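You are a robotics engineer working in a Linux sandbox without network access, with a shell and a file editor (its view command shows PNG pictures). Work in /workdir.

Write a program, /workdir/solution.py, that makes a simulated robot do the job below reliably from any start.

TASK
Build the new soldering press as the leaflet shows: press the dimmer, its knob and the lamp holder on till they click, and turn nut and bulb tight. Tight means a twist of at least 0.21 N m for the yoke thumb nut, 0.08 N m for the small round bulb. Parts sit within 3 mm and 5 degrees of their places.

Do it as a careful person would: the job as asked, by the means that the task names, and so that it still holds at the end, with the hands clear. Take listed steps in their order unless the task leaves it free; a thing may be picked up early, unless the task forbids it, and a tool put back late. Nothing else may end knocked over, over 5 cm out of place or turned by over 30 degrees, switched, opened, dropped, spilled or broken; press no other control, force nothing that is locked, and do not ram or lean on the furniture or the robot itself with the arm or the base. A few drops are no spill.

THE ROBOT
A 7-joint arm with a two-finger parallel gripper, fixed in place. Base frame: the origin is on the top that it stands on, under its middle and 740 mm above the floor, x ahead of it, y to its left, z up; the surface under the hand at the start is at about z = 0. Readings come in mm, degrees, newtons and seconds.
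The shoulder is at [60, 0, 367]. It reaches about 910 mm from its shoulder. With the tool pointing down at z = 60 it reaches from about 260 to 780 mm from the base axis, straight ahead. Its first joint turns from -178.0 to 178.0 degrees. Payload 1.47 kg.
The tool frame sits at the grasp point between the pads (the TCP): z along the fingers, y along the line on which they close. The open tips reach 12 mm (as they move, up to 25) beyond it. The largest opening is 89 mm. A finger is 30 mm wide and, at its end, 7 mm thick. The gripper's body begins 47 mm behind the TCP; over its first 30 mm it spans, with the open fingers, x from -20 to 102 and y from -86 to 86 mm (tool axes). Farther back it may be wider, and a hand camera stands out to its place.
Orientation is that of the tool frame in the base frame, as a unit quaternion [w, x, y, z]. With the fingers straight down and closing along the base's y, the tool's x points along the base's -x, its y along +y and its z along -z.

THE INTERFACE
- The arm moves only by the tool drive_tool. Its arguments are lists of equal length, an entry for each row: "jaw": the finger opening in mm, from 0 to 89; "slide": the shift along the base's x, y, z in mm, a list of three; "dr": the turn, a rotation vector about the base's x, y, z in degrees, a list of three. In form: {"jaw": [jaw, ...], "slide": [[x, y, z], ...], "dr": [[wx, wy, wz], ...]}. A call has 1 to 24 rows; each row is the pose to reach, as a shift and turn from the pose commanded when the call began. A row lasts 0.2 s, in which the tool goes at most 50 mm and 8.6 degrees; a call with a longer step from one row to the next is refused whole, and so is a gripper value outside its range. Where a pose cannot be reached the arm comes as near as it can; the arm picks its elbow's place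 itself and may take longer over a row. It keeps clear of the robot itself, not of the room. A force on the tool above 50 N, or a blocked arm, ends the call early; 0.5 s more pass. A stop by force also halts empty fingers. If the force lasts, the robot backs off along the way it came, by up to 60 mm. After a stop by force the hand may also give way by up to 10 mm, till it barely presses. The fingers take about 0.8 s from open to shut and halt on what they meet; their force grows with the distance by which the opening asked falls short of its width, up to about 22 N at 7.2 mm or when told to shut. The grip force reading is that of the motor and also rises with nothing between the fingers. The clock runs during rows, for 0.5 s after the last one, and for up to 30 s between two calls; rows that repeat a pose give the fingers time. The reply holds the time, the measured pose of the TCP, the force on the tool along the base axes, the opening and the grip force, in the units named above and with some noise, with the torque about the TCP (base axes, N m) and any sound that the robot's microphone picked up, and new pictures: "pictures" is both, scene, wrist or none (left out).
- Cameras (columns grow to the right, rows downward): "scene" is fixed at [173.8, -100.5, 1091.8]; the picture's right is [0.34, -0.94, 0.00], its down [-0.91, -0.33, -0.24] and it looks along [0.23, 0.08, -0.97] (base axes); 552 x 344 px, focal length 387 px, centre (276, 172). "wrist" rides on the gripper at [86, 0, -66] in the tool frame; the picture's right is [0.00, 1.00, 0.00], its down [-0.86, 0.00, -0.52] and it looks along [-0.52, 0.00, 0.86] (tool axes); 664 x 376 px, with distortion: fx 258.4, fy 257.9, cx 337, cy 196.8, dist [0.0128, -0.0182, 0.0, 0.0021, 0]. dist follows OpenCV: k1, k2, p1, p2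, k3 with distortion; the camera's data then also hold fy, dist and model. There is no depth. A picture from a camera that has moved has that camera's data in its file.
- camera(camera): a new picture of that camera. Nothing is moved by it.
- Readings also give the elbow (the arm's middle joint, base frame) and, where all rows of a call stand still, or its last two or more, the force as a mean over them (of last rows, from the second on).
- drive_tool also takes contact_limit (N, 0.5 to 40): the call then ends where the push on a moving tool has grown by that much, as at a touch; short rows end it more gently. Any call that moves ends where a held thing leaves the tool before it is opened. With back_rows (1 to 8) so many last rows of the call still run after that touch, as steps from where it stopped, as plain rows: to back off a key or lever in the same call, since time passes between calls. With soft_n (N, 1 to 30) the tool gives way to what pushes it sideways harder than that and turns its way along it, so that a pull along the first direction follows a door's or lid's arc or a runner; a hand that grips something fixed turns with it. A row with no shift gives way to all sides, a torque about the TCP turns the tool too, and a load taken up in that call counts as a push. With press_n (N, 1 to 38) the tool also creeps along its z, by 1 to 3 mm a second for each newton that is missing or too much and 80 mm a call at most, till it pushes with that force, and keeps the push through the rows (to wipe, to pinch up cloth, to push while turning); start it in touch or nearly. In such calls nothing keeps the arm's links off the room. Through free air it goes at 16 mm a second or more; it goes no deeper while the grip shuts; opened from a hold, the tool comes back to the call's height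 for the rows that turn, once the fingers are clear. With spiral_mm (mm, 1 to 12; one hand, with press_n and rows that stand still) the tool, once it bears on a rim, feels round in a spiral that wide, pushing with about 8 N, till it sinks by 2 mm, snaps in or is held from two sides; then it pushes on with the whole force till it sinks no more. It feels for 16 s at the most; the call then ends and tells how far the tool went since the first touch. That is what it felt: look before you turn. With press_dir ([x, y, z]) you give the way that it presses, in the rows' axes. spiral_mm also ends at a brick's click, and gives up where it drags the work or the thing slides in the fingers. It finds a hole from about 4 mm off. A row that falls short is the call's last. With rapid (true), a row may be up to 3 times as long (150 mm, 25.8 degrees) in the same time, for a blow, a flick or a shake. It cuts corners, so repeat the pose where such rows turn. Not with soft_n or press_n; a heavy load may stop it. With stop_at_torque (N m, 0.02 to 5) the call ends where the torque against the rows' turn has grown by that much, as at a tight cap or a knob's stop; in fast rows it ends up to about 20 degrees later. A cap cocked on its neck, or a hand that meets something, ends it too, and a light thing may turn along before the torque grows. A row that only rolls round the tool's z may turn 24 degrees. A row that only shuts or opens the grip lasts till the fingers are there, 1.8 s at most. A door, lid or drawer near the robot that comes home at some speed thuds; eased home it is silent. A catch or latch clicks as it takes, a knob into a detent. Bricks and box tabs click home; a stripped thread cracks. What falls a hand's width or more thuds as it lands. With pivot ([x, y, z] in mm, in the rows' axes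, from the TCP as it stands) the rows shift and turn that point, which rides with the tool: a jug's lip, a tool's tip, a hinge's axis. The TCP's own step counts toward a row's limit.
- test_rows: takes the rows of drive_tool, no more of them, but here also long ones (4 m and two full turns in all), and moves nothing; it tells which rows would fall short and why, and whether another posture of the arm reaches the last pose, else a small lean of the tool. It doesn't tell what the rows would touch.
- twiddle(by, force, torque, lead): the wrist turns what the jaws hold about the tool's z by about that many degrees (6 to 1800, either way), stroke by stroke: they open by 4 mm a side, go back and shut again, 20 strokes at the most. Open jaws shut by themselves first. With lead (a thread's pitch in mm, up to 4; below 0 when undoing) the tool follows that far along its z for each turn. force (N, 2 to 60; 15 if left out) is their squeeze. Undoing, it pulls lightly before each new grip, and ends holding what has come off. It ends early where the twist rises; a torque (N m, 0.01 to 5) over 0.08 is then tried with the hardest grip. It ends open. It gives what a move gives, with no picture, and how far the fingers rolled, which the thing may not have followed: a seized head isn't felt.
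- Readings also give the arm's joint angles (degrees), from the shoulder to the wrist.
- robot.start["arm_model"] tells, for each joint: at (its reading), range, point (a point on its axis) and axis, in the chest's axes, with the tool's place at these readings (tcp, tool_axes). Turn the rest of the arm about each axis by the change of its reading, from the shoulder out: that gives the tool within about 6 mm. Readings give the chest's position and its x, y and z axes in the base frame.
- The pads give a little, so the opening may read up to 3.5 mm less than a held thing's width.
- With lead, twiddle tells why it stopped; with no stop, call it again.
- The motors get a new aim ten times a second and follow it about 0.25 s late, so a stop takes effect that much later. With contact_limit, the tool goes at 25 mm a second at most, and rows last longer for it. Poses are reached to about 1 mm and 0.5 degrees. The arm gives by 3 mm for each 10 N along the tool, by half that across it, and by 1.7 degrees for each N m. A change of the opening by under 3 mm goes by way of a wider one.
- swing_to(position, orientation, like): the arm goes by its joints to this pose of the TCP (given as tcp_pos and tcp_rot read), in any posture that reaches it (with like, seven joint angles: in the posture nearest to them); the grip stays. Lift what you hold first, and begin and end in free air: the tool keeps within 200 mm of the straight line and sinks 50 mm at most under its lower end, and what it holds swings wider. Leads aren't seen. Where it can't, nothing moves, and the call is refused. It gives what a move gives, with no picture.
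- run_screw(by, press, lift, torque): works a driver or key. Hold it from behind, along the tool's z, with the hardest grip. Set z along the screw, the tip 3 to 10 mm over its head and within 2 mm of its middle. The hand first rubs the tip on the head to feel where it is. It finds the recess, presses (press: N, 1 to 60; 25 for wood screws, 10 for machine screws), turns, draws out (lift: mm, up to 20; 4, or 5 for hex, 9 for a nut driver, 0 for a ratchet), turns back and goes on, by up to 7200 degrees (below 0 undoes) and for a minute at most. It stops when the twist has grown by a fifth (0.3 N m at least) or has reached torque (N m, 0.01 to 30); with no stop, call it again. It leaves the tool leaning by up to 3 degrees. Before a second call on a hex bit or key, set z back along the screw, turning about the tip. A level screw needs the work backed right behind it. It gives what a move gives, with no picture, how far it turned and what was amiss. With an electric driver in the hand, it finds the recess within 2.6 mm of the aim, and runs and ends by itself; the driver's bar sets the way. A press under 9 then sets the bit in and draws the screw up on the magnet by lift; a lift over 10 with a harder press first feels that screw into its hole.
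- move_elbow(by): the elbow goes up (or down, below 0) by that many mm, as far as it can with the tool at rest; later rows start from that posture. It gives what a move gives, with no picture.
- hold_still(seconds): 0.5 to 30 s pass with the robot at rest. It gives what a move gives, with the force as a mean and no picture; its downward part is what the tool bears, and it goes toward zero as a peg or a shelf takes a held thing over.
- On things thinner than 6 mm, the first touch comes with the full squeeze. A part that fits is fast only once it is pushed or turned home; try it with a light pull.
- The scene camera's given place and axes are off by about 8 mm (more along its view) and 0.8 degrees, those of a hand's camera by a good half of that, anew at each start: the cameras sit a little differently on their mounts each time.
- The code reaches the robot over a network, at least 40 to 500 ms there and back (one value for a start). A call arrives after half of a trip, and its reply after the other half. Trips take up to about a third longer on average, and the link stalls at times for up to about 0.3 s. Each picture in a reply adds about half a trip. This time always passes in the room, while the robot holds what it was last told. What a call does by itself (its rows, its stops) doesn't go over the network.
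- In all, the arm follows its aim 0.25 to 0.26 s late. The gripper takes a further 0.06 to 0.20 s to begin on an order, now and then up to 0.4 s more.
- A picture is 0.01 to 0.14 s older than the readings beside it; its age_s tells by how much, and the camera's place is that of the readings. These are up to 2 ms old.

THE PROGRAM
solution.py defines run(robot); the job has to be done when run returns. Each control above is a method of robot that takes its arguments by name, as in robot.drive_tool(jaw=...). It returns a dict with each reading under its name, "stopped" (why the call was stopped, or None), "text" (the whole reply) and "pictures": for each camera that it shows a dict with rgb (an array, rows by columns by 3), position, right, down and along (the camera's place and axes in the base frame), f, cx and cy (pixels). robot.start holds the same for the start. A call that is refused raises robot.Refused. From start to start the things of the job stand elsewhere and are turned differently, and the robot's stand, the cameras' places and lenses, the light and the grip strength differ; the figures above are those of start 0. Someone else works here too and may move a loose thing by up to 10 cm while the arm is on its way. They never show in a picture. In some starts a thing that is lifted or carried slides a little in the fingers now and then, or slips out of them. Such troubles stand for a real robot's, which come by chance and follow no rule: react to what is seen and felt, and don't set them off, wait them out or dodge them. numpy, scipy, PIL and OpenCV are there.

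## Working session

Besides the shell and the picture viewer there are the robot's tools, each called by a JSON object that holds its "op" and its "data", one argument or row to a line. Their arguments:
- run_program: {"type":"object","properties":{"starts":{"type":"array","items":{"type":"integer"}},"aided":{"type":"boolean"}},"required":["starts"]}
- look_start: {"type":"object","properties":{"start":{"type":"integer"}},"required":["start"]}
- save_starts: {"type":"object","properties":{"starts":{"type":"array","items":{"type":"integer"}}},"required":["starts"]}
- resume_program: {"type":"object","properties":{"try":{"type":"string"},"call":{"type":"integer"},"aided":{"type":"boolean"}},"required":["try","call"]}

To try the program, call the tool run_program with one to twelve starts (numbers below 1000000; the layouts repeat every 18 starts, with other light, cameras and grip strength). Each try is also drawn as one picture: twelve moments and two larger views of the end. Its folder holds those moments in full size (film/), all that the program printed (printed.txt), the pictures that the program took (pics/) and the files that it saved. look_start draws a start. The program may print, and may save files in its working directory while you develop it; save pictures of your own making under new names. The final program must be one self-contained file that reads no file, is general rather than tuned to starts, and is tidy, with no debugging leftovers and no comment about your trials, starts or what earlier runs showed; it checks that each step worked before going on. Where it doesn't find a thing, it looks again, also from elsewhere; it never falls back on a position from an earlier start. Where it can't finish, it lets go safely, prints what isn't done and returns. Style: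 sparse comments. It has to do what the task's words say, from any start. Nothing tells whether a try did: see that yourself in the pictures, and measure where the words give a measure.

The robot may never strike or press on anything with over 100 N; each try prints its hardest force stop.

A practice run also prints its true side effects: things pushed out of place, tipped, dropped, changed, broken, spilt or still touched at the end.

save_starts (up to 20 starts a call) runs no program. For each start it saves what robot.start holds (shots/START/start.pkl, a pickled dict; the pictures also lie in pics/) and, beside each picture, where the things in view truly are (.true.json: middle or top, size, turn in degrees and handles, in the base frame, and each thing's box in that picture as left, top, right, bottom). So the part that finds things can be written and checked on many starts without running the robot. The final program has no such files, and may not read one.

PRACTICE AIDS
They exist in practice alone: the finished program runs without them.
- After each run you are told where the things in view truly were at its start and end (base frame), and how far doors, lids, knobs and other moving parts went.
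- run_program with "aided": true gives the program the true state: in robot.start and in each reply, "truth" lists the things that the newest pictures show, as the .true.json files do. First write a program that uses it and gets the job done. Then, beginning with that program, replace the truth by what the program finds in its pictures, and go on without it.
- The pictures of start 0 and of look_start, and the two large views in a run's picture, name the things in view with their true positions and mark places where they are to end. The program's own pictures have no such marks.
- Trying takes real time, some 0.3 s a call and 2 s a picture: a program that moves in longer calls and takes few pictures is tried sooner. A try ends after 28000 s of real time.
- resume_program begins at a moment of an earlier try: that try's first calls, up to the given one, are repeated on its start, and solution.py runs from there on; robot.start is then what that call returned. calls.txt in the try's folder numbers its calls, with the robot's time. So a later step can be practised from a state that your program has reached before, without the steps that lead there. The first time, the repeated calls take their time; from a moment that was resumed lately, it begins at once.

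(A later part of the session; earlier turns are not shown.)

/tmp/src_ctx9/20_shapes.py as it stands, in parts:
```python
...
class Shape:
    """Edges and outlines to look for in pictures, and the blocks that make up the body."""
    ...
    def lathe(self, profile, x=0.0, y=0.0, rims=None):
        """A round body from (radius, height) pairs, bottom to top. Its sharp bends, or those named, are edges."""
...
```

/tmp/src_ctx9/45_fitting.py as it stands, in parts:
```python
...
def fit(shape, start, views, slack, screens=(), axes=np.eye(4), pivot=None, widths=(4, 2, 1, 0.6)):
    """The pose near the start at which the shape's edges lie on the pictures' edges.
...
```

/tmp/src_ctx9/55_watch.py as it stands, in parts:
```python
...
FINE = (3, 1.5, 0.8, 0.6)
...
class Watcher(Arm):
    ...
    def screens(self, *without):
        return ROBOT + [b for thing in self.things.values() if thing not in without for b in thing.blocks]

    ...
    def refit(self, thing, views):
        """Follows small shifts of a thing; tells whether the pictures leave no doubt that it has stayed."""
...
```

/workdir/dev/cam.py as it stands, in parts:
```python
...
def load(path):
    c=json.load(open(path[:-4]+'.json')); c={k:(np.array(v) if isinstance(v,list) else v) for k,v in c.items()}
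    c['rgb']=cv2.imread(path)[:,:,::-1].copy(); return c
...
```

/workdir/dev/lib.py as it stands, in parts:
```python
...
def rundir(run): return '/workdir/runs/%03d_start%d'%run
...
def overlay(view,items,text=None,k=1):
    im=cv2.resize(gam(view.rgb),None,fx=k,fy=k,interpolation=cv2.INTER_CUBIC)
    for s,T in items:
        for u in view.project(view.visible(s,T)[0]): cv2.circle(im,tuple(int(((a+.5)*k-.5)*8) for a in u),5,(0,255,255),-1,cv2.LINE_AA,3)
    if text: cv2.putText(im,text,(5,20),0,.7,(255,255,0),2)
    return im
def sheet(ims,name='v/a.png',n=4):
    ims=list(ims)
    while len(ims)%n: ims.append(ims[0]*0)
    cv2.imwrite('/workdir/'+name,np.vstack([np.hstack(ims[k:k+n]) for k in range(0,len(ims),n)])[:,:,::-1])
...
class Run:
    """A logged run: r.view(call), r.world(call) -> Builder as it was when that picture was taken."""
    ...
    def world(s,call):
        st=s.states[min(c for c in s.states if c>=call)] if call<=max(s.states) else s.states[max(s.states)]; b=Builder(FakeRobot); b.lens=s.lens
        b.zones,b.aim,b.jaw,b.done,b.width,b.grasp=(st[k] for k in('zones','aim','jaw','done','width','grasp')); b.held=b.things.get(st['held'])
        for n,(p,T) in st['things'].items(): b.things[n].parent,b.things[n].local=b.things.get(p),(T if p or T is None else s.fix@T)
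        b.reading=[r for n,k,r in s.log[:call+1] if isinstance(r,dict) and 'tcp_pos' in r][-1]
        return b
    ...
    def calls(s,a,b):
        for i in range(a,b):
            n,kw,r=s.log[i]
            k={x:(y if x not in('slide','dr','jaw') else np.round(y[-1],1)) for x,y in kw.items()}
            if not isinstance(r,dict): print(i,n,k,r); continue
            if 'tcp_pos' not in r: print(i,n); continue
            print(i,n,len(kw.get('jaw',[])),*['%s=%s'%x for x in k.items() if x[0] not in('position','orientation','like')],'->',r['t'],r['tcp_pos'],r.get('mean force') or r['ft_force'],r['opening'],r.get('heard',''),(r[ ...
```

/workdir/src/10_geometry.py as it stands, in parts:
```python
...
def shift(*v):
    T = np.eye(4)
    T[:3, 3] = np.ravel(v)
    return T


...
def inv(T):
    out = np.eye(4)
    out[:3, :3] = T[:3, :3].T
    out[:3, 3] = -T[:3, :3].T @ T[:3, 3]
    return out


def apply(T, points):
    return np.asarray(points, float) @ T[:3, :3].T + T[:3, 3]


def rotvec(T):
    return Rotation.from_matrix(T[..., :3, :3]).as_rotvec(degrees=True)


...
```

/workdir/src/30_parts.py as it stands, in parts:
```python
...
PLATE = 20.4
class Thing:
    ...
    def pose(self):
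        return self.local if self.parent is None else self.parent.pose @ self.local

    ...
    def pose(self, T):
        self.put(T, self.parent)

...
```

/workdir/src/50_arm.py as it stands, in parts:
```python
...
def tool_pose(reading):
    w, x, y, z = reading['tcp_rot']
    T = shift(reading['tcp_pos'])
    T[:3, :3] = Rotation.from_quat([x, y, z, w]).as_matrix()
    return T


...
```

```bash
cd /workdir; cat > dev/t19.py <<'E'
exec(open('/workdir/dev/lib.py').read())
import re
for s in (4,16,8):
    log=pickle.load(open(rundir((26,s))+'/log.pkl','rb'))
    notes=open(rundir((26,s))+'/notes.txt').read().splitlines()
    marks=[int(l.split('/')[0]) for l in notes if ' landed ' in l]
    ends=[int(l.split('/')[0]) for l in notes if ' NIPPED ' in l or 'CLOSED popped' in l]
    for a,b in list(zip(marks,ends))[:4]:
        T0=tool_pose(log[a][2])
        print('start',s,'j',log[a][2]['joint angles'])
        for i in range(a-1,b+2):
            n,kw,r=log[i]
            T=tool_pose(r); d=inv(T0)@T; F=np.array(r.get('mean force') or r['ft_force'])
            print('  ',i,n[:5],'jaw %5.1f'%kw.get('jaw',[0])[-1],'d',d[:3,3],'rot',rotvec(d),'F','m' if r.get('mean force') else ' ',F@T0[:3,:3],'M',np.array(r['ft_torque'])@T0[:3,:3],r['opening'],r['grasp_force'],r.get('heard',''))
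E
python dev/t19.py
```

```text
start 4 j [-73.9, 25.4, -1.6, 123.3, 1.9, 31.3, 33.0]
   186 swing jaw   0.0 d [ 0.03  0.09 -0.  ] rot [0. 0. 0.] F   [-0.42 -0.59  0.4 ] M [0.   0.04 0.02] 55.1 0.1 
   187 hold_ jaw   0.0 d [0. 0. 0.] rot [0. 0. 0.] F m [ 0.1   0.14 -0.12] M [-0.02  0.03  0.01] 55.1 0.1 
   188 drive jaw  42.0 d [ 0.05 -0.44  0.1 ] rot [-0.32  0.06  0.  ] F m [ 0.01 -0.12 -0.12] M [ 0.08  0.05 -0.01] 44.8 5.3 
   189 drive jaw  42.0 d [-0.19  0.07 -0.1 ] rot [-0.11  0.2   8.2 ] F   [ 0.35  0.08 -0.4 ] M [-0.03  0.02  0.  ] 44.8 5.3 pop
   190 drive jaw  55.6 d [-0.26 -0.12  0.  ] rot [-0.11  0.2   8.2 ] F m [ 0.11 -0.11 -0.17] M [0.02 0.02 0.03] 55.7 0.0 
start 4 j [-75.0, 25.3, -0.4, 123.4, 0.4, 31.4, 30.4]
   236 swing jaw   0.0 d [ 0.07 -0.12 -0.6 ] rot [-0.    0.   -0.09] F   [ 0.23 -1.   -0.7 ] M [0.02 0.02 0.02] 55.8 0.2 
   237 hold_ jaw   0.0 d [0. 0. 0.] rot [0. 0. 0.] F m [-0.04  0.27 -0.17] M [-0.01  0.   -0.03] 55.8 0.0 
   238 drive jaw  45.9 d [0.  0.  0.1] rot [0. 0. 0.] F m [-0.1  -0.09 -0.06] M [ 0.02 -0.02 -0.  ] 46.0 0.0 
   239 drive jaw  44.6 d [-0.03 -0.1   0.1 ] rot [0. 0. 0.] F m [ 0.04 -0.09 -0.12] M [ 0.03 -0.02 -0.04] 44.5 0.5 
   240 drive jaw  43.3 d [ 0.01 -0.32  0.  ] rot [0. 0. 0.] F m [-0.26 -0.2  -0.26] M [-0.01 -0.01  0.03] 44.5 1.4 
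   241 drive jaw  42.0 d [ 0.01 -0.32  0.  ] rot [0. 0. 0.] F m [ 0.2  -0.63 -0.43] M [-0.03  0.01  0.02] 44.5 5.1 
   242 drive jaw  40.7 d [-0.06 -0.19 -0.1 ] rot [-0.    0.   -0.09] F m [ 0.62 -2.02 -0.02] M [ 0.08 -0.01  0.01] 44.5 7.6 
   243 drive jaw  40.7 d [ 0.33 -0.3  -0.  ] rot [-0.14  0.04 23.59] F   [0.22 0.04 0.1 ] M [ 0.01 -0.    0.04] 44.5 7.0 pop
   244 drive jaw  55.6 d [ 0.33 -0.3  -0.  ] rot [-0.14  0.04 24.1 ] F m [ 0.11  0.04 -0.13] M [ 0.02 -0.07 -0.01] 55.4 0.0 
start 4 j [-74.8, 25.3, -0.6, 123.5, 0.5, 31.3, 30.3]
   293 swing jaw   0.0 d [ 0.11 -0.34  0.1 ] rot [-0.    0.   -0.09] F   [-0.26  0.18 -0.4 ] M [-0.01 -0.02  0.02] 56.0 0.0 
   294 hold_ jaw   0.0 d [0. 0. 0.] rot [0. 0. 0.] F m [ 0.09  0.1  -0.08] M [ 0.01 -0.01 -0.02] 56.0 0.1 
   295 drive jaw  42.0 d [ 0.4  -0.43 -0.7 ] rot [ 0.02  0.16 -0.  ] F m [ 0.04 -0.56  0.09] M [0.01 0.03 0.02] 45.0 5.0 
   296 drive jaw  42.0 d [ 0.41 -0.01 -0.6 ] rot [-0.11  0.18 23.95] F   [-0.35 -0.11 -1.3 ] M [-0.01 -0.02 -0.02] 45.0 5.5 pop
   297 drive jaw  55.6 d [ 0.22  0.04 -0.4 ] rot [-0.11  0.18 23.95] F m [-0.16 -0.3   0.08] M [ 0.01 -0.01 -0.01] 55.7 0.0 
start 4 j [-73.2, 25.4, -2.1, 123.4, 1.2, 31.2, 27.4]
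   342 swing jaw   0.0 d [ 0.2  -0.05 -0.4 ] rot [0. 0. 0.] F   [ 0.97  0.18 -0.1 ] M [ 0.01 -0.   -0.03] 55.8 0.1 
   343 hold_ jaw   0.0 d [0. 0. 0.] rot [0. 0. 0.] F m [0.08 0.25 0.02] M [0.01 0.02 0.01] 55.8 0.0 
   344 drive jaw  45.9 d [-0.  -0.   0.1] rot [0. 0. 0.] F m [ 0.05 -0.11 -0.16] M [-0.02  0.   -0.  ] 46.0 0.0 
   345 drive jaw  44.6 d [-0.29  0.07  0.4 ] rot [0. 0. 0.] F m [ 0.2  -0.02  0.17] M [0.01 0.02 0.01] 45.1 0.1 
   346 drive jaw  43.3 d [-0.29  0.07  0.4 ] rot [0. 0. 0.] F m [-0.17  0.11 -0.24] M [-0.01  0.    0.01] 44.6 1.3 
   347 drive jaw  42.0 d [-0.29  0.07  0.4 ] rot [0. 0. 0.] F m [-0.04 -0.08 -0.2 ] M [0.   0.01 0.02] 44.6 4.9 
   348 drive jaw  40.7 d [-0.29  0.07  0.3 ] rot [0. 0. 0.] F m [ 0.27  0.01 -0.15] M [ 0.04 -0.01  0.04] 44.6 9.1 
   349 drive jaw  40.7 d [-0.27  0.17  0.4 ] rot [ 0.31 -0.05  7.86] F   [ 0.78  0.23 -0.7 ] M [ 0.01 -0.01  0.02] 44.6 9.7 pop
   350 drive jaw  55.6 d [-0.27  0.17  0.4 ] rot [0.24 0.04 7.86] F m [0.18 0.02 0.01] M [0.03 0.01 0.01] 55.0 0.0 
start 16 j [-35.9, 12.1, -0.8, 145.3, 0.3, 22.7, -92.1]
   187 swing jaw   0.0 d [ 0.08 -0.06 -0.1 ] rot [-0.  -0.  -0.1] F   [-0.91  0.27  0.4 ] M [0.01 0.03 0.02] 55.7 0.0 
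   188 hold_ jaw   0.0 d [0. 0. 0.] rot [0. 0. 0.] F m [-0.08  0.08 -0.01] M [-0.01 -0.01  0.  ] 55.7 0.0 
   189 drive jaw  42.0 d [-0.01 -0.36  0.2 ] rot [0. 0. 0.] F m [0.05 0.   0.02] M [-0.   -0.   -0.02] 44.8 4.7 
   190 drive jaw  42.0 d [-0.15 -0.39  0.3 ] rot [0.06 0.16 7.79] F   [-0.98 -0.18 -1.  ] M [ 0.02  0.01 -0.1 ] 44.8 4.5 
   191 drive jaw  55.6 d [-0.06 -0.44  0.4 ] rot [0.06 0.16 7.79] F m [-0.06  0.08 -0.24] M [-0.01 -0.02  0.01] 55.9 0.1 
start 16 j [-35.7, 12.2, -1.1, 145.2, 0.7, 22.8, -92.4]
   261 swing jaw   0.0 d [0.06 0.08 0.1 ] rot [ 0.  -0.  -0.1] F   [-0.03  1.    0.1 ] M [-0.04 -0.04  0.04] 55.7 0.1 
   262 hold_ jaw   0.0 d [0. 0. 0.] rot [0. 0. 0.] F m [-0.2   0.3   0.14] M [0.01 0.01 0.02] 55.7 0.0 
   263 drive jaw  45.9 d [-0.   0.   0.1] rot [0. 0. 0.] F m [-0.01 -0.04 -0.17] M [-0.02 -0.02  0.  ] 45.6 0.1 
   264 drive jaw  44.6 d [ 0.07 -0.42 -0.2 ] rot [0. 0. 0.] F m [ 0.14 -0.26  0.1 ] M [0.01 0.02 0.02] 44.9 0.6 
   265 drive jaw  43.3 d [ 0.1  -0.56 -0.2 ] rot [0. 0. 0.] F m [ 0.02 -0.41 -0.35] M [ 0.03  0.   -0.03] 44.4 2.7 
   266 drive jaw  42.0 d [ 0.1  -0.56 -0.3 ] rot [0. 0. 0.] F m [ 0.36 -0.42 -0.14] M [-0.03  0.01 -0.  ] 44.4 5.5 
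   267 drive jaw  40.7 d [ 0.04 -0.64 -0.3 ] rot [0. 0. 0.] F m [ 0.03 -0.34 -0.41] M [ 0.02 -0.   -0.01] 44.4 8.1 
   268 drive jaw  40.7 d [ 0.04 -0.64 -0.3 ] rot [-0.16  0.06  4.46] F   [0.95 0.31 0.1 ] M [0.02 0.02 0.03] 44.4 8.5 
   269 drive jaw  55.6 d [ 0.04 -0.64 -0.2 ] rot [-0.16  0.06  4.46] F m [-0.08  0.2  -0.18] M [ 0.   -0.01 -0.02] 55.7 0.0 
start 16 j [-36.8, 12.0, 0.0, 145.5, -0.1, 22.4, -91.8]
   323 swing jaw   0.0 d [-0.06 -0.08  0.1 ] rot [0. 0. 0.] F   [-0.07 -0.44  0.3 ] M [0.02 0.01 0.01] 55.9 0.1 
   324 hold_ jaw   0.0 d [0. 0. 0.] rot [0. 0. 0.] F m [ 0.09  0.05 -0.02] M [ 0.03 -0.02 -0.02] 55.9 0.1 
   325 drive jaw  42.0 d [-0.01 -0.36  0.1 ] rot [0.1  0.05 0.  ] F m [ 0.16 -0.52 -0.41] M [ 0.04 -0.    0.02] 44.4 3.8 
   326 drive jaw  42.0 d [ 0.01  0.36 -0.7 ] rot [ 0.16  0.19 23.7 ] F   [-0.65 -0.4  -0.3 ] M [0.01 0.03 0.  ] 44.4 4.8 pop
   327 drive jaw  55.6 d [ 0.01  0.36 -0.7 ] rot [ 0.16  0.19 23.7 ] F m [-0.23 -0.18 -0.07] M [-0.04  0.01 -0.02] 55.8 0.2 
start 16 j [-34.6, 12.0, -2.0, 145.4, 1.0, 22.7, -88.9]
   370 swing jaw   0.0 d [ 0.  -0.  -0.1] rot [-0.1  -0.05  0.  ] F   [-0.5   0.02  0.2 ] M [-0.04  0.01  0.04] 56.0 0.1 
   371 hold_ jaw   0.0 d [0. 0. 0.] rot [0. 0. 0.] F m [-0.08  0.1  -0.01] M [-0.01 -0.04  0.03] 56.0 0.1 
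   372 drive jaw  45.9 d [0. 0. 0.] rot [0. 0. 0.] F m [-0.06 -0.06 -0.03] M [ 0.04 -0.03  0.01] 46.2 0.0 
   373 drive jaw  44.6 d [-0.05 -0.22  0.2 ] rot [0. 0. 0.] F m [ 0.08 -0.2  -0.19] M [0.01 0.01 0.02] 45.4 0.1 
   374 drive jaw  43.3 d [-0.03 -0.36  0.1 ] rot [0. 0. 0.] F m [ 0.1  -0.91 -0.27] M [ 0.04 -0.    0.  ] 44.8 2.7 
   375 drive jaw  42.0 d [-0.01 -0.5   0.  ] rot [0. 0. 0.] F m [-0.04 -0.57 -0.13] M [-0.02  0.01 -0.01] 44.8 5.5 
   376 drive jaw  40.7 d [-0.01 -0.5   0.  ] rot [0. 0. 0.] F m [ 0.   -0.21  0.03] M [-0.01  0.05 -0.01] 44.8 8.3 
   377 drive jaw  40.7 d [-0.52  0.16  0.1 ] rot [ 0.05 -0.1   8.37] F   [ 0.2  -0.55  0.3 ] M [ 0.01  0.   -0.02] 44.8 8.9 pop
   378 drive jaw  55.6 d [-0.52  0.16  0.1 ] rot [ 0.05 -0.1   8.37] F m [ 0.24  0.27 -0.2 ] M [-0.01 -0.01  0.01] 55.6 0.0 
start 8 j [57.3, 2.4, 0.2, 158.9, 0.1, 18.7, -86.1]
   223 swing jaw   0.0 d [0. 0. 0.] rot [0. 0. 0.] F   [ 0.94 -0.58  0.5 ] M [ 0.   -0.03 -0.01] 55.9 0.0 
   224 hold_ jaw   0.0 d [0. 0. 0.] rot [0. 0. 0.] F m [0.03 0.12 0.21] M [ 0.03 -0.01  0.02] 55.9 0.0 
   225 drive jaw  42.0 d [ 0.72 -0.04  0.  ] rot [0. 0. 0.] F m [ 0.36 -0.15 -0.05] M [0.   0.02 0.04] 44.7 5.5 
   226 drive jaw  42.0 d [0.64 0.02 0.  ] rot [-0.01  0.    7.9 ] F   [2.54 0.73 0.3 ] M [-0.03  0.03 -0.12] 44.7 6.0 
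   227 drive jaw  55.6 d [ 0.38 -0.16  0.2 ] rot [-0.01  0.    7.9 ] F m [0.09 0.05 0.37] M [ 0.01  0.   -0.01] 55.6 0.1 
start 8 j [59.4, 2.6, -1.7, 158.9, 0.4, 18.4, -86.1]
   266 swing jaw   0.0 d [ 0.2  0.1 -0.1] rot [-0.04 -0.11  0.  ] F   [-0.7 -0.6 -0.5] M [-0.01 -0.01  0.03] 55.2 0.1 
   267 hold_ jaw   0.0 d [0. 0. 0.] rot [0. 0. 0.] F m [-0.15  0.06  0.29] M [-0.01  0.02 -0.02] 55.2 0.0 
   268 drive jaw  45.9 d [0. 0. 0.] rot [0. 0. 0.] F m [-0.15 -0.12  0.15] M [-0.01 -0.03  0.03] 46.4 0.0 
   269 drive jaw  44.6 d [ 0.08 -0.06  0.  ] rot [-0.04 -0.11  0.  ] F m [-0.15 -0.14  0.02] M [-0.04 -0.02  0.03] 50.0 1.8 
   270 drive jaw  43.3 d [ 0.02 -0.14  0.  ] rot [-0.04 -0.11  0.  ] F m [-0.02  0.23 -0.05] M [-0.   -0.04  0.  ] 44.4 2.6 
   271 drive jaw  42.0 d [ 0.02 -0.14  0.  ] rot [-0.04 -0.11  0.  ] F m [-0.06 -0.17 -0.28] M [ 0.01  0.   -0.04] 44.4 4.5 
   272 drive jaw  40.7 d [ 0.02 -0.14  0.  ] rot [-0.04 -0.11  0.  ] F m [ 0.04 -0.17 -0.31] M [-0.01  0.02 -0.02] 44.4 8.2 
   273 drive jaw  40.7 d [ 0.08 -0.06  0.  ] rot [-0.04 -0.11  7.9 ] F   [ 1.2  -0.89 -0.2 ] M [-0.02 -0.02  0.05] 44.4 7.6 
   274 drive jaw  55.6 d [ 0.08 -0.06  0.1 ] rot [-0.04 -0.11  7.69] F m [0.   0.09 0.09] M [0.01 0.   0.03] 54.9 0.0 
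start 8 j [58.7, 2.5, -1.0, 159.1, 0.0, 18.2, -85.6]
   313 swing jaw   0.0 d [-0.06 -0.08 -0.  ] rot [0. 0. 0.] F   [-0.12 -0.16 -0.6 ] M [ 0.01  0.   -0.02] 55.9 0.0 
   314 hold_ jaw   0.0 d [0. 0. 0.] rot [0. 0. 0.] F m [ 0.1  -0.07  0.03] M [-0.02 -0.03 -0.01] 55.9 0.1 
   315 drive jaw  42.0 d [-0.02  0.14 -0.1 ] rot [0. 0. 0.] F m [ 0.18  0.08 -0.1 ] M [-0.01 -0.    0.01] 44.9 5.5 
   316 drive jaw  42.0 d [-0.04  0.28  0.  ] rot [-0.1   0.03  8.19] F   [ 1.  -0.   0.4] M [-0.01 -0.02  0.04] 44.9 5.7 
   317 drive jaw  42.0 d [-0.04  0.28  0.  ] rot [-0.03 -0.13 12.71] F   [ 0.72 -0.04  0.1 ] M [ 0.    0.04 -0.14] 44.9 5.7 
   318 drive jaw  55.6 d [-0.2  0.4  0.1] rot [-0.03 -0.13 12.96] F m [-0.02 -0.04  0.09] M [-0.03 -0.02 -0.04] 55.7 0.0 
start 8 j [57.2, 2.6, 0.5, 158.9, -0.3, 18.5, -89.3]
   366 swing jaw   0.0 d [-0.   0.  -0.1] rot [0. 0. 0.] F   [0.19 0.47 0.1 ] M [ 0.03  0.03 -0.01] 55.6 0.0 
   367 hold_ jaw   0.0 d [0. 0. 0.] rot [0. 0. 0.] F m [-0.14  0.13  0.02] M [-0.01  0.04  0.04] 55.6 0.1 
   368 drive jaw  45.9 d [0. 0. 0.] rot [0. 0. 0.] F m [-0.25  0.22  0.24] M [-0.01 -0.02  0.  ] 45.7 0.0 
   369 drive jaw  44.6 d [-0.05 -0.08  0.  ] rot [0. 0. 0.] F m [-0.06 -0.32 -0.14] M [-0.03 -0.01 -0.01] 58.6 1.2 
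   370 drive jaw  43.3 d [-0.05 -0.08  0.  ] rot [0. 0. 0.] F m [ 0.04 -0.14 -0.14] M [ 0.02 -0.   -0.02] 44.6 3.1 
   371 drive jaw  42.0 d [-0.05 -0.08 -0.1 ] rot [0. 0. 0.] F m [-0.15 -0.01 -0.02] M [-0.01 -0.01 -0.03] 44.6 5.8 
   372 drive jaw  42.0 d [-0.08  0.05  0.  ] rot [ 0.01 -0.    7.58] F   [-0.61 -0.2  -0.1 ] M [ 0.   -0.01 -0.14] 44.6 6.0 
   373 drive jaw  55.6 d [-0.08  0.05  0.1 ] rot [ 0.01 -0.    8.08] F m [ 0.14  0.03 -0.13] M [-0.02  0.01 -0.02] 55.4 0.2 
```

```bash
cd /workdir; ls runs/026_start8 runs/025_start8; grep truth runs/025_start8/notes.txt | head -5 | cut -c1-250; cat > dev/t19.py <<'E'
exec(open('/workdir/dev/lib.py').read())
for s in (0,1,4,7,8,16):
    log=pickle.load(open(rundir((26,s))+'/log.pkl','rb')); mk=pickle.load(open(rundir((26,s))+'/marks.pkl','rb'))
    notes=open(rundir((26,s))+'/notes.txt').read().splitlines()
    marks=[int(l.split('/')[0]) for l in notes if ' landed ' in l]
    ends=[(int(l.split('/')[0]),'popped' in l) for l in notes if 'CLOSED' in l]
    for a,(b,p) in zip(marks,ends):
        B=[m for m in mk if m['call']<=a][-1]['state']['things']['base'][1]
        T0=inv(B)@tool_pose(log[a][2]); T1=inv(B)@tool_pose(log[b][2])
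        print(s,'j7 %.0f'%log[a][2]['joint angles'][6],'tool y in plate',T0[:2,1],'landed',T0[:2,3],'closed',T1[:2,3],'popped'*p,'base',B[:2,3])
E
python dev/t19.py
```

```text
runs/025_start8:
calls.txt
film
film.png
log.pkl
marks.pkl
notes.txt
pics
printed.txt
solution.py

runs/026_start8:
calls.txt
film
film.png
log.pkl
marks.pkl
notes.txt
pics
printed.txt
solution.py
213/321s truth [('mb nut', [349.0, 190.0, 8.0], -38.0), ('holder', [233.0, 274.0, 43.0], 90.0)]
220/335s truth [('mb nut', [349.0, 190.0, 8.0], -38.0), ('holder', [234.0, 274.0, 43.0], 89.0)]
227/349s truth [('mb nut', [349.0, 190.0, 8.0], -38.0), ('holder', [234.0, 274.0, 43.0], 88.0)]
234/363s truth [('mb nut', [349.0, 190.0, 8.0], -38.0), ('holder', [234.0, 273.0, 43.0], 88.0)]
241/377s truth [('mb nut', [349.0, 190.0, 8.0], -38.0), ('holder', [234.0, 274.0, 43.0], 65.0)]
0 j7 39 tool y in plate [-0.17 -0.99] landed [ 82.16 -36.05] closed [ 82.16 -35.49]  base [398.85 -17.67]
0 j7 39 tool y in plate [-0.17 -0.99] landed [ 82.31 -36.04] closed [ 82.31 -35.33]  base [398.95 -17.96]
0 j7 38 tool y in plate [-0.15 -0.99] landed [ 81.87 -36.09] closed [ 81.94 -35.45]  base [399.03 -17.85]
0 j7 40 tool y in plate [-0.21 -0.98] landed [ 82.81 -36.23] closed [ 82.73 -36.02] popped base [399.06 -17.78]
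0 j7 41 tool y in plate [-0.21 -0.98] landed [ 82.19 -35.97] closed [ 82.26 -35.62]  base [399.12 -17.72]
0 j7 36 tool y in plate [-0.1  -0.99] landed [ 82.24 -36.28] closed [ 81.96 -35.99] popped base [398.88 -17.99]
0 j7 43 tool y in plate [-0.22 -0.98] landed [ 81.75 -36.25] closed [ 81.82 -36.18] popped base [399.25 -17.93]
0 j7 37 tool y in plate [-0.14 -0.99] landed [ 82.51 -35.87] closed [ 82.44 -35.52]  base [399.   -17.86]
1 j7 -85 tool y in plate [-0.83  0.56] landed [ 82.34 -35.75] closed [ 82.56 -35.96]  base [512.89 131.07]
1 j7 -86 tool y in plate [-0.83  0.56] landed [ 81.94 -36.31] closed [ 81.94 -35.74] popped base [513.2 131. ]
1 j7 -85 tool y in plate [-0.83  0.56] landed [ 82.21 -35.91] closed [ 82.49 -35.91]  base [513.02 130.94]
1 j7 -85 tool y in plate [-0.82  0.57] landed [ 81.6  -36.19] closed [ 81.89 -36.19]  base [512.81 130.84]
1 j7 -86 tool y in plate [-0.83  0.56] landed [ 81.69 -36.24] closed [ 81.84 -36.38]  base [512.91 131.34]
1 j7 -89 tool y in plate [-0.86  0.5 ] landed [ 82.11 -35.6 ] closed [ 82.68 -35.88]  base [513.07 131.22]
4 j7 33 tool y in plate [-0.34 -0.94] landed [ 82.62 -36.34] closed [ 82.82 -35.94]  base [ 219.96 -394.73]
4 j7 30 tool y in plate [-0.28 -0.96] landed [ 82.31 -36.32] closed [ 82.31 -36.12]  base [ 220.14 -394.52]
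4 j7 30 tool y in plate [-0.28 -0.96] landed [ 82.02 -36.13] closed [ 82.52 -35.83]  base [ 219.96 -394.71]
4 j7 27 tool y in plate [-0.23 -0.97] landed [ 82.73 -36.04] closed [ 82.43 -36.04]  base [ 220.05 -394.77]
7 j7 -85 tool y in plate [-0.9   0.43] landed [ 82.39 -35.71] closed [ 82.74 -35.78]  base [513.14 202.07]
7 j7 -84 tool y in plate [-0.9   0.43] landed [ 82.3 -36.4] closed [ 82.73 -36.68]  base [513.24 201.97]
7 j7 -80 tool y in plate [-0.87  0.49] landed [ 82.26 -36.29] closed [ 82.54 -36.43]  base [513.18 201.95]
7 j7 -84 tool y in plate [-0.9   0.43] landed [ 82.47 -36.22] closed [ 82.9  -36.36]  base [513.29 201.99]
7 j7 -84 tool y in plate [-0.9   0.43] landed [ 82.28 -36.24] closed [ 82.56 -36.39]  base [513.14 202.11]
7 j7 -84 tool y in plate [-0.9   0.43] landed [ 82.4  -36.37] closed [ 82.83 -36.37]  base [513.55 201.98]
8 j7 -86 tool y in plate [-0.8   0.59] landed [ 82.37 -36.25] closed [ 81.98 -36.85]  base [270.32 355.07]
8 j7 -86 tool y in plate [-0.8   0.59] landed [ 82.  -36.8] closed [ 82.1 -36.9]  base [270.22 355.37]
8 j7 -86 tool y in plate [-0.8  0.6] landed [ 82.06 -37.  ] closed [ 81.96 -36.9 ]  base [270.09 355.17]
8 j7 -89 tool y in plate [-0.84  0.54] landed [ 81.9  -36.93] closed [ 82.   -36.93]  base [270.21 355.32]
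8 j7 -89 tool y in plate [-0.84  0.54] landed [ 82.37 -36.42] closed [ 82.37 -36.42]  base [270.32 355.38]
8 j7 -86 tool y in plate [-0.8  0.6] landed [ 82.18 -36.94] closed [ 82.08 -36.74]  base [270.23 355.28]
16 j7 -92 tool y in plate [-0.82  0.57] landed [ 81.72 -35.8 ] closed [ 82.02 -36.  ]  base [ 455.14 -270.26]
16 j7 -92 tool y in plate [-0.82  0.57] landed [ 81.99 -35.93] closed [ 82.49 -36.33]  base [ 455.44 -270.43]
16 j7 -92 tool y in plate [-0.82  0.57] landed [ 81.88 -35.91] closed [ 82.18 -36.11]  base [ 455.27 -270.47]
16 j7 -89 tool y in plate [-0.78  0.62] landed [ 82.02 -36.21] closed [ 82.42 -36.51]  base [ 455.43 -270.47]
16 j7 -91 tool y in plate [-0.82  0.57] landed [ 81.96 -35.47] closed [ 82.26 -35.87]  base [ 455.19 -270.43]
16 j7 -92 tool y in plate [-0.82  0.57] landed [ 82.03 -35.53] closed [ 81.63 -36.53]  base [ 455.17 -270.39]
```

```bash
cd /workdir; cat > dev/t20.py <<'E'
exec(open('/workdir/dev/lib.py').read())
ring=Shape(2).lathe([(18.6, PLATE), (18.6, 31.6)], 82, -36)
for s in (0,1,4,7,8,16):
    r=Run(26,s)
    notes=open(rundir((26,s))+'/notes.txt').read().splitlines()
    marks=[int(l.split('/')[0]) for l in notes if ' landed ' in l]
    out=[]
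    for a in marks[:5]:
        cs=[c for c in r.views if c<a][-2:]; w=r.world(cs[0]); row=[]
        for c in cs:
            v=r.views[c]; w.refit(w.base,[v]); B=w.base.pose; one=[apply(B,(82,-36,21.2))]
            f=fit(ring,B,[v],(2,2,.01,.01,.01,.01),w.screens(w.base),widths=FINE,pivot=one[0]); one.append(apply(f.pose,(82,-36,21.2)))
            for n,T in (('holder',B@shift(82,-36,21.2)),('bulb',B@shift(82,-36,42.2))):
                p=w.parts[n]; f=fit(p.shape,T,[v],(2,2,.01,.01,.01,.01),w.screens(p),widths=FINE); one.append(f.pose[:3,3])
            row.append(one)
        row=np.array(row); m=row.mean(0); R=B[:3,:3]
        out.append(np.r_[((m[1:]-m[0])@R)[:,:2].ravel(),((row[0,0]-row[1,0])@R)[:2]])
    print(s,'ring,holder,bulb - base seat | pair diff',np.mean(out,0),'sd',np.std(out,0))
E
python dev/t20.py
```

```text
0 ring,holder,bulb - base seat | pair diff [-0.    0.07  0.17  0.39  0.22  0.41 -0.16 -0.12] sd [0.03 0.06 0.06 0.14 0.03 0.12 0.08 0.06]
1 ring,holder,bulb - base seat | pair diff [ 0.18  0.31  0.07 -0.    0.07 -0.05 -0.07 -0.24] sd [0.03 0.02 0.23 0.2  0.06 0.06 0.13 0.12]
4 ring,holder,bulb - base seat | pair diff [-0.01  0.2   0.16  0.18  0.3   0.42 -0.83  0.14] sd [0.03 0.06 0.05 0.15 0.08 0.32 0.41 0.17]
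7 ring,holder,bulb - base seat | pair diff [ 0.43  0.25  0.46  0.32  0.33 -0.1  -0.61  0.03] sd [0.04 0.04 0.13 0.19 0.19 0.25 0.13 0.06]
8 ring,holder,bulb - base seat | pair diff [ 0.48  0.11  0.48  0.09  0.43 -0.07  0.08  0.76] sd [0.02 0.04 0.16 0.09 0.27 0.14 0.1  0.14]
16 ring,holder,bulb - base seat | pair diff [ 0.15  0.21 -0.01 -0.08 -0.04 -0.3   0.02  0.04] sd [0.03 0.03 0.3  0.12 0.12 0.08 0.37 0.15]
```

```bash
cd /workdir; cat > dev/t19.py <<'E'
exec(open('/workdir/dev/lib.py').read())
for s,a,b in ((16,238,263),(7,190,214),(8,95,154)):
    log=pickle.load(open(rundir((26,s))+'/log.pkl','rb'))
    for i in range(a,b):
        n,kw,r=log[i]
        if n=='swing_to': print(s,i,'%.1f'%(r['t']-log[i-1][2]['t']),np.array(kw['like']),'->',np.array(r['joint angles']),np.array(r['tcp_pos'])-kw['position'])
E
python dev/t19.py; sed -n 1,200p runs/026_start4/notes.txt | grep -n -A12 "361/615s"
```

```text
16 240 4.5 [-36.77  -2.02   0.   143.74   0.    38.29 -89.94] -> [-24.9  -2.1 -11.9 143.8  -0.9  38.2 -89. ] [-0.14 -0.15 -0.16]
16 243 0.9 [-36.83  12.03  -0.   145.45  -0.    22.52 -90.  ] -> [-35.   12.1  -1.6 145.4   0.9  22.7 -88.6] [-0.24  0.35 -0.18]
16 245 0.8 [-36.83  12.03  -0.   145.45  -0.    22.52 -90.  ] -> [-35.7  12.2  -1.  145.2   0.6  22.8 -92.6] [ 0.01 -0.53 -0.38]
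16 247 1.0 [-36.83  12.03  -0.   145.45  -0.    22.52 -90.  ] -> [-35.   11.9  -1.6 145.4   1.   22.8 -88.8] [-0.29 -0.08  0.52]
16 249 0.8 [-36.83  12.03  -0.   145.45  -0.    22.52 -90.  ] -> [-35.7  12.   -1.  145.4   0.6  22.8 -92.6] [-0.49  0.17  0.12]
16 251 0.9 [-36.83  12.03  -0.   145.45  -0.    22.52 -90.  ] -> [-35.   12.2  -1.6 145.1   1.1  22.9 -88.6] [ 0.5  -0.28  0.12]
16 253 0.8 [-36.83  12.03  -0.   145.45  -0.    22.52 -90.  ] -> [-35.7  12.1  -1.  145.2   0.7  22.8 -92.5] [ 0.12 -0.06 -0.08]
16 255 0.8 [-36.83  12.03  -0.   145.45  -0.    22.52 -90.  ] -> [-35.1  12.2  -1.6 145.2   1.   22.8 -88.9] [ 0.23 -0.19 -0.18]
16 257 0.8 [-36.83  12.03  -0.   145.45  -0.    22.52 -90.  ] -> [-35.6  12.   -1.  145.4   0.7  22.7 -92.3] [-0.05  0.52 -0.08]
16 259 0.9 [-36.83  12.03  -0.   145.45  -0.    22.52 -90.  ] -> [-35.1  12.2  -1.6 145.2   1.1  22.8 -88.9] [ 0.2  -0.15 -0.28]
16 261 0.8 [-36.83  12.03  -0.   145.45  -0.    22.52 -90.  ] -> [-35.7  12.2  -1.1 145.2   0.7  22.8 -92.4] [ 0.4  -0.25 -0.38]
7 191 4.7 [ 24.64   0.55  -0.   140.63   0.    38.82 -82.66] -> [ 20.9   0.6   3.7 140.5   0.2  38.9 -83. ] [0.29 0.19 0.5 ]
7 194 1.1 [ 24.79  14.17   0.   141.98  -0.    23.85 -82.5 ] -> [ 25.5  14.   -0.8 142.2   1.   23.9 -81.7] [ 0.29 -0.01  0.14]
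7 196 1.0 [ 24.79  14.17   0.   141.98  -0.    23.85 -82.5 ] -> [ 24.6  14.   -0.1 142.2   0.5  23.9 -85.4] [ 0.63 -0.18  0.04]
7 198 1.1 [ 24.79  14.17   0.   141.98  -0.    23.85 -82.5 ] -> [ 25.3  14.   -0.6 142.2   0.9  23.9 -81.6] [0.7  0.11 0.04]
7 200 1.0 [ 24.79  14.17   0.   141.98  -0.    23.85 -82.5 ] -> [ 24.6  13.9   0.  142.3   0.4  23.8 -85. ] [0.38 0.07 0.24]
7 202 1.1 [ 24.79  14.17   0.   141.98  -0.    23.85 -82.5 ] -> [ 25.2  13.9  -0.5 142.4   0.8  23.8 -81.2] [-0.01  0.32  0.14]
7 204 1.0 [ 24.79  14.17   0.   141.98  -0.    23.85 -82.5 ] -> [ 24.4  14.    0.2 142.3   0.3  23.8 -85. ] [ 0.05 -0.17 -0.06]
7 206 1.1 [ 24.79  14.17   0.   141.98  -0.    23.85 -82.5 ] -> [ 25.   14.   -0.4 142.2   0.7  23.8 -81.3] [ 0.42 -0.09 -0.46]
7 208 1.1 [ 24.79  14.17   0.   141.98  -0.    23.85 -82.5 ] -> [ 24.2  14.1   0.3 142.2   0.2  23.8 -85. ] [ 0.76 -0.2  -0.56]
7 210 1.1 [ 24.79  14.17   0.   141.98  -0.    23.85 -82.5 ] -> [ 24.8  13.9  -0.2 142.4   0.6  23.7 -81.4] [-0.31 -0.07 -0.36]
7 212 1.1 [ 24.79  14.17   0.   141.98  -0.    23.85 -82.5 ] -> [ 24.   14.1   0.5 142.2   0.1  23.8 -85.1] [ 0.61 -0.73 -0.46]
8 100 2.2 [ 95.26   8.6   -2.17 148.03 -52.95  56.75  74.39] -> [ 92.    8.4   1.1 148.  -53.2  57.   74.2] [-0.34  0.19  0.56]
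8 104 2.4 [ 22.1   -8.75  -7.92 145.52 -32.84  23.42  32.35] -> [ 23.4  -8.7  -9.2 145.5 -33.3  23.4  32.5] [ 0.24 -0.19 -0.57]
8 108 1.5 [  1.19  31.48  -8.05 140.17 -48.44 -30.32  39.52] -> [  1.7  31.3  -8.5 140.2 -48.4 -30.1  39.6] [0.1  0.19 0.26]
8 109 1.4 [-20.38  41.14   1.42 146.46 -44.58 -62.48  28.94] -> [-20.7  40.9   1.6 146.5 -44.8 -61.9  29. ] [-0.01 -0.2  -0.3 ]
8 114 2.2 [-41.24   3.91  -3.54 136.93 -59.87 -10.35  93.89] -> [-38.2   4.1  -6.9 136.7 -61.  -10.7  95. ] [-0.22 -0.45 -0.89]
8 115 2.9 [  1.98   4.18   0.47 119.36   8.85  49.41 132.1 ] -> [ -3.4   4.2   5.9 119.3   8.4  49.3 132.4] [ 0.4  -0.23  0.6 ]
8 124 3.7 [ 59.1  -13.58   0.26 144.52  -3.08  58.79 -13.82] -> [ 54.3 -13.8   5.  144.6  -1.9  58.7 -14.6] [-0.19 -0.25  0.21]
8 135 1.7 [ 21.74  -3.44  -0.42 143.46  42.17  68.55 -59.37] -> [ 23.8  -3.4  -2.4 143.3  41.9  68.5 -59.3] [0.56 0.09 0.27]
8 140 1.7 [ 57.56 -14.06   0.   157.06  -0.    37.01 -75.  ] -> [ 56.2 -14.1   1.6 157.2   0.5  36.7 -75.6] [-0.56  0.25 -0.51]
8 144 4.3 [ 57.56 -14.97  -0.   156.76   0.    38.21 105.  ] -> [ 58.5 -14.9  -1.1 156.7  -0.2  38.3 104.9] [ 0.24 -0.05  0.08]
8 148 6.0 [  57.56  -14.97    0.    156.72    0.     38.25 -157.5 ] -> [  58.7  -15.    -1.3  156.7   -0.3   38.4 -157.3] [-0.13 -0.09  0.09]
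8 151 0.9 [  57.56    2.51    0.    158.93   -0.     18.56 -157.5 ] -> [  58.4    2.1   -0.9  159.    -0.1   18.9 -157.3] [ 0.17 -0.49  0.63]
118:361/615s UNDO 0.060:-0.6 0.080:-2.1 0.100:-1.2 0.125:-5.3 0.150:-8.6 free M 0.00
119-366/623s run P 5 tq 0.20 turned 42.8 dz -10.3 F [0.6 -0.3 -0.3] M -0.01 grip 16.2 
120-368/626s press again holder slant 40
121-373/634s before holder score 0.48 support 0.23 n 106 (1.7 0.3) (1.7 0.3)
122-TROUBLE bulb: the fingers met something at the holder
123-376/639s ===== bulb
124-376/639s press again holder slant 40
125-379/643s before holder score 0.47 support 0.22 n 106 (1.8 0.9) (1.8 0.9)
126-382/648s closed 0.3 36 15.9 [-0.3 -0.2 0.2]
127-TROUBLE bulb: the holder is not between the fingers
128-384/651s ===== bulb
129-384/651s press again holder slant 40
130-389/658s before holder score 0.59 support 0.34 n 107 (1.5 0.8) (1.5 0.8)
```

```bash
cd /workdir; cat > dev/t19.py <<'E'
exec(open('/workdir/dev/lib.py').read())
r=Run(26,4); r.calls(349,377)
ims=[]
for c in [c for c in r.views if 335<c<385]:
    w=r.world(c); ims.append(overlay(r.views[c],[(w.base.shape,w.base.pose)],str(c)))
r=Run(26,0); r.calls(464,486)
for c in [c for c in r.views if 464<c<484]:
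    w=r.world(c); ims.append(overlay(r.views[c],[(w.base.shape,w.base.pose)],'s0 '+str(c)))
sheet(ims,n=2)
E
python dev/t19.py; sed -n '/464\/690s/,/484\/716s/p' runs/026_start0/notes.txt
```

```text
349 drive_tool 8 jaw=40.7 slide=[0. 0. 0.] dr=[-0. -0. -8.] stop_at_torque=2 -> 594.3 [184.0, -477.0, 109.6] [-0.4, -0.7, 0.7] 44.6 pop 
350 drive_tool 1 jaw=55.6 slide=[0. 0. 0.] dr=[0. 0. 0.] -> 595.9 [184.0, -477.0, 109.6] [-0.06, -0.17, -0.01] 55.0  
351 drive_tool 1 jaw=0.0 slide=[0. 0. 0.] dr=[0. 0. 0.] -> 597.7 [184.5, -477.3, 110.9] [-0.13, 0.4, 1.55] 44.5  
352 drive_tool 4 jaw=0.0 slide=[0. 0. 0.] dr=[0. 0. 0.] press_n=20 press_dir=[0, 0, -1] -> 599.2 [184.9, -481.2, 110.4] [-0.56, 4.05, 16.34] 43.9  
353 drive_tool 10 jaw=0.0 slide=[0. 0. 0.] dr=[-0.1  0.2 10. ] stop_at_torque=0.06 press_n=20 press_dir=[0, 0, -1] -> 600.4 [185.0, -480.4, 110.4] [0.3, 0.8, 1.8] 43.9  stopped in row 3: the torque grew by the
354 drive_tool 4 jaw=0.0 slide=[0. 0. 0.] dr=[0. 0. 0.] press_n=20 press_dir=[0, 0, -1] -> 601.9 [186.5, -485.6, 109.3] [-0.58, 3.23, 14.37] 43.9  
355 drive_tool 10 jaw=0.0 slide=[0. 0. 0.] dr=[-0.1  0.3 10. ] stop_at_torque=0.08 press_n=20 press_dir=[0, 0, -1] -> 603.2 [186.9, -486.3, 108.8] [-0.1, 1.3, 1.8] 43.9  stopped in row 3: the torque grew by the
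356 drive_tool 4 jaw=0.0 slide=[0. 0. 0.] dr=[0. 0. 0.] press_n=20 press_dir=[0, 0, -1] -> 604.7 [189.3, -493.0, 107.2] [0.48, 1.22, 13.49] 43.6  
357 drive_tool 10 jaw=0.0 slide=[0. 0. 0.] dr=[-0.3  0.5 10. ] stop_at_torque=0.1 press_n=20 press_dir=[0, 0, -1] -> 606.0 [189.3, -493.8, 106.3] [0.9, 0.8, 1.0] 43.6  stopped in row 3: the torque grew by the
358 drive_tool 4 jaw=0.0 slide=[0. 0. 0.] dr=[0. 0. 0.] press_n=20 press_dir=[0, 0, -1] -> 607.4 [190.0, -499.8, 104.6] [-0.55, 0.67, 13.64] 43.2  
359 drive_tool 10 jaw=0.0 slide=[0. 0. 0.] dr=[-0.3  0.7 10. ] stop_at_torque=0.125 press_n=20 press_dir=[0, 0, -1] -> 611.0 [191.3, -501.1, 98.2] [0.7, 0.9, 0.1] 43.2  stopped in row 9: the torque grew by the
360 drive_tool 4 jaw=0.0 slide=[0. 0. 0.] dr=[0. 0. 0.] press_n=20 press_dir=[0, 0, -1] -> 612.4 [190.0, -506.4, 96.9] [-1.94, 3.18, 14.28] 44.3  
361 drive_tool 10 jaw=0.0 slide=[0. 0. 0.] dr=[-0.2  0.8 10. ] stop_at_torque=0.15 press_n=20 press_dir=[0, 0, -1] -> 615.1 [192.1, -509.6, 94.8] [-0.5, -3.6, 15.9] 43.4  
362 drive_tool 1 jaw=55.6 slide=[0. 0. 0.] dr=[0. 0. 0.] -> 616.8 [192.3, -509.6, 94.9] [-0.17, -0.14, 0.39] 55.3  
363 swing_to 0 -> 618.8 [184.2, -476.8, 111.0] [0.0, -0.1, -0.5] 55.3  
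364 drive_tool 1 jaw=0.0 slide=[0. 0. 0.] dr=[0. 0. 0.] -> 620.2 [184.2, -476.9, 110.8] [0.16, 0.23, 0.05] 0.0  
365 drive_tool 3 jaw=0.0 slide=[0. 0. 0.] dr=[0. 0. 0.] press_n=5 press_dir=[0, 0, -1] -> 621.5 [183.4, -476.7, 104.1] [0.03, -0.13, 0.08] 0.0  
366 drive_tool 5 jaw=0.0 slide=[0. 0. 0.] dr=[ -0.2   0.1 -50. ] stop_at_torque=0.2 press_n=5 press_dir=[0, 0, -1] -> 623.2 [183.5, -476.9, 93.8] [0.6, -0.3, -0.3] 0.0  
367 drive_tool 1 jaw=55.6 slide=[0. 0. 0.] dr=[0. 0. 0.] -> 624.7 [183.6, -476.8, 93.7] [0.05, -0.11, -0.06] 55.6  
368 drive_tool 5 jaw=55.6 slide=[ 0.1  0.1 45. ] dr=[0. 0. 0.] -> 626.4 [184.4, -476.8, 139.3] [-0.6, -0.1, 0.1] 55.6  
369 drive_tool 1 jaw=47.0 slide=[0. 0. 0.] dr=[0. 0. 0.] -> 628.8 [184.0, -476.7, 138.8] [0.13, -0.05, 0.2] 46.4  
370 drive_tool 2 jaw=47.0 slide=[ 0.   0.  40.3] dr=[0. 0. 0.] -> 630.5 [183.1, -476.2, 180.2] [-0.3, -0.6, -0.3] 46.4  
371 swing_to 0 -> 632.6 [162.9, -516.7, 179.3] [0.3, 0.5, 0.9] 46.4  
372 drive_tool 3 jaw=47.0 slide=[ -0.3  -0.3 -80.1] dr=[-0.1  0.3  0.1] -> 633.9 [162.7, -517.7, 100.3] [0.6, 0.4, 1.3] 46.4  
373 camera
374 drive_tool 1 jaw=47.0 slide=[-0.2  3.2 -4.7] dr=[-0.  -0.1  0.1] -> 635.1 [162.3, -514.6, 95.3] [0.4, 0.3, 0.5] 46.4  
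375 drive_tool 9 jaw=47.0 slide=[ 13.   22.4 -30.7] dr=[ 0.  -0.1  0.1] contact_limit=6 -> 637.4 [169.6, -501.2, 77.4] [0.1, 0.5, -0.6] 46.4  stopped in row 8: the force on the tool 
376 drive_tool 5 jaw=47.0 slide=[-14.5 -25.   34.5] dr=[0. 0. 0.] -> 639.1 [154.0, -526.3, 111.0] [-0.2, 0.4, -0.3] 46.4  
464 drive_tool 10 jaw=0.0 slide=[0. 0. 0.] dr=[-0.6  0.2 10. ] stop_at_torque=0.18 press_n=20 press_dir=[0, 0, -1] -> 689.9 [459.3, -109.0, 105.6] [-0.7, 0.5, 2.3] 43.1  stopped in row 6: the torque grew by the
465 drive_tool 1 jaw=55.6 slide=[0. 0. 0.] dr=[0. 0. 0.] -> 691.0 [459.4, -109.1, 105.3] [0.12, -0.07, 0.79] 56.2  
466 drive_tool 5 jaw=55.6 slide=[-3.3  0.6 44.9] dr=[0. 0. 0.] -> 692.6 [455.7, -108.1, 150.7] [-0.2, -0.2, 0.4] 56.2  
467 drive_tool 1 jaw=47.0 slide=[0. 0. 0.] dr=[0. 0. 0.] -> 695.2 [455.6, -108.2, 150.5] [0.12, 0.11, 0.0] 46.5  
468 swing_to 0 -> 697.4 [497.6, -139.9, 135.8] [-0.3, -0.3, 0.2] 46.5  
469 drive_tool 2 jaw=47.0 slide=[-29.3  17.  -40.2] dr=[-0.   0.1 -0.1] -> 698.4 [474.0, -129.3, 106.3] [1.8, -6.4, 22.9] 57.5  
470 drive_tool 3 jaw=47.0 slide=[-3.7  4.5 -4.9] dr=[ 0.1  0.  -0.1] -> 699.6 [468.6, -126.8, 100.8] [-0.8, -9.2, 23.0] 62.0  
471 drive_tool 3 jaw=47.0 slide=[1.3 1.7 0.6] dr=[ 1.1 -0.6 -0.6] -> 700.8 [469.0, -120.2, 99.1] [0.4, -4.4, 18.2] 64.0  
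472 camera
473 drive_tool 1 jaw=47.0 slide=[-3.1  1.9 -3.8] dr=[-0. -0.  0.] -> 701.7 [465.7, -117.7, 94.1] [1.0, -4.3, 15.0] 66.7  
474 drive_tool 9 jaw=47.0 slide=[-22.3  12.9 -30.6] dr=[0. 0. 0.] contact_limit=6 -> 703.0 [456.4, -110.3, 78.1] [0.6, 0.2, -0.5] 48.7  stopped in row 4: the held thing left th
475 drive_tool 5 jaw=47.0 slide=[ 24.9 -15.5  34.2] dr=[0. 0. 0.] -> 704.6 [480.0, -126.6, 112.1] [-0.2, -0.6, 0.1] 46.9  
476 drive_tool 1 jaw=47.0 slide=[0. 0. 0.] dr=[0. 0. 0.] -> 706.6 [480.1, -126.4, 112.2] [0.05, -0.29, 0.15] 46.9  
477 drive_tool 3 jaw=47.0 slide=[-12.1   3.9 -16.5] dr=[-1.2  0.   0.7] -> 707.9 [467.6, -123.0, 95.8] [-1.4, -0.5, -0.2] 46.9  
478 camera
479 drive_tool 1 jaw=47.0 slide=[-4.1  3.1 -2.9] dr=[-0.  -0.   0.1] -> 708.8 [464.0, -119.6, 92.7] [-0.1, -1.3, 0.2] 46.9  
480 drive_tool 9 jaw=47.0 slide=[-22.3  12.8 -30.6] dr=[-0.  -0.   0.1] contact_limit=6 -> 711.2 [443.5, -106.3, 62.8] [-0.6, 0.4, -0.6] 46.9  
481 drive_tool 1 jaw=47.0 slide=[-1.  -0.3 -0.6] dr=[0. 0. 0.] contact_limit=5 -> 711.9 [442.3, -106.7, 61.8] [0.0, 0.2, -0.7] 46.9  
482 drive_tool 1 jaw=47.0 slide=[-0.4 -0.1  0.9] dr=[0. 0. 0.] contact_limit=5 -> 712.7 [441.2, -107.1, 62.6] [0.1, 0.8, 0.5] 46.9  
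483 drive_tool 1 jaw=0.0 slide=[0. 0. 0.] dr=[0. 0. 0.] -> 713.9 [441.3, -106.6, 62.7] [0.38, 0.05, 0.4] 36.2  
484 drive_tool 7 jaw=0.0 slide=[0.1 0.  0. ] dr=[0. 0. 0.] press_n=3 press_dir=[0, 0, -1] -> 715.9 [442.0, -106.9, 61.4] [-0.51, -0.03, 3.52] 36.2 snap 
485 drive_tool 1 jaw=47.0 slide=[0. 0. 0.] dr=[0. 0. 0.] -> 717.4 [441.9, -106.8, 61.4] [-0.09, 0.04, -0.11] 47.1  
464/690s STOP stopped in row 6: the torque grew by the amount asked; the commanded pose is now the measu
464/690s UNDO 0.060:-0.6 0.080:-0.7 0.100:-3.4 0.125:-1.7 0.150:-2.3 0.180:-3.9
466/693s press again holder slant 40
472/701s before holder score 0.53 support 0.28 n 97 (0.6 0.8) (0.6 0.8)
474/703s STOP stopped in row 4: the held thing left the tool; the commanded pose is now the measured one
TROUBLE bulb: the fingers met something at the holder
475/705s ===== bulb
475/705s press again holder slant 40
478/708s before holder score 0.79 support 0.54 n 91 (2.1 0.3) (2.1 0.3)
483/714s closed 36.2 36 22.0 [0.4 0.1 0.4]
484/716s HEARD snap in drive_tool
```

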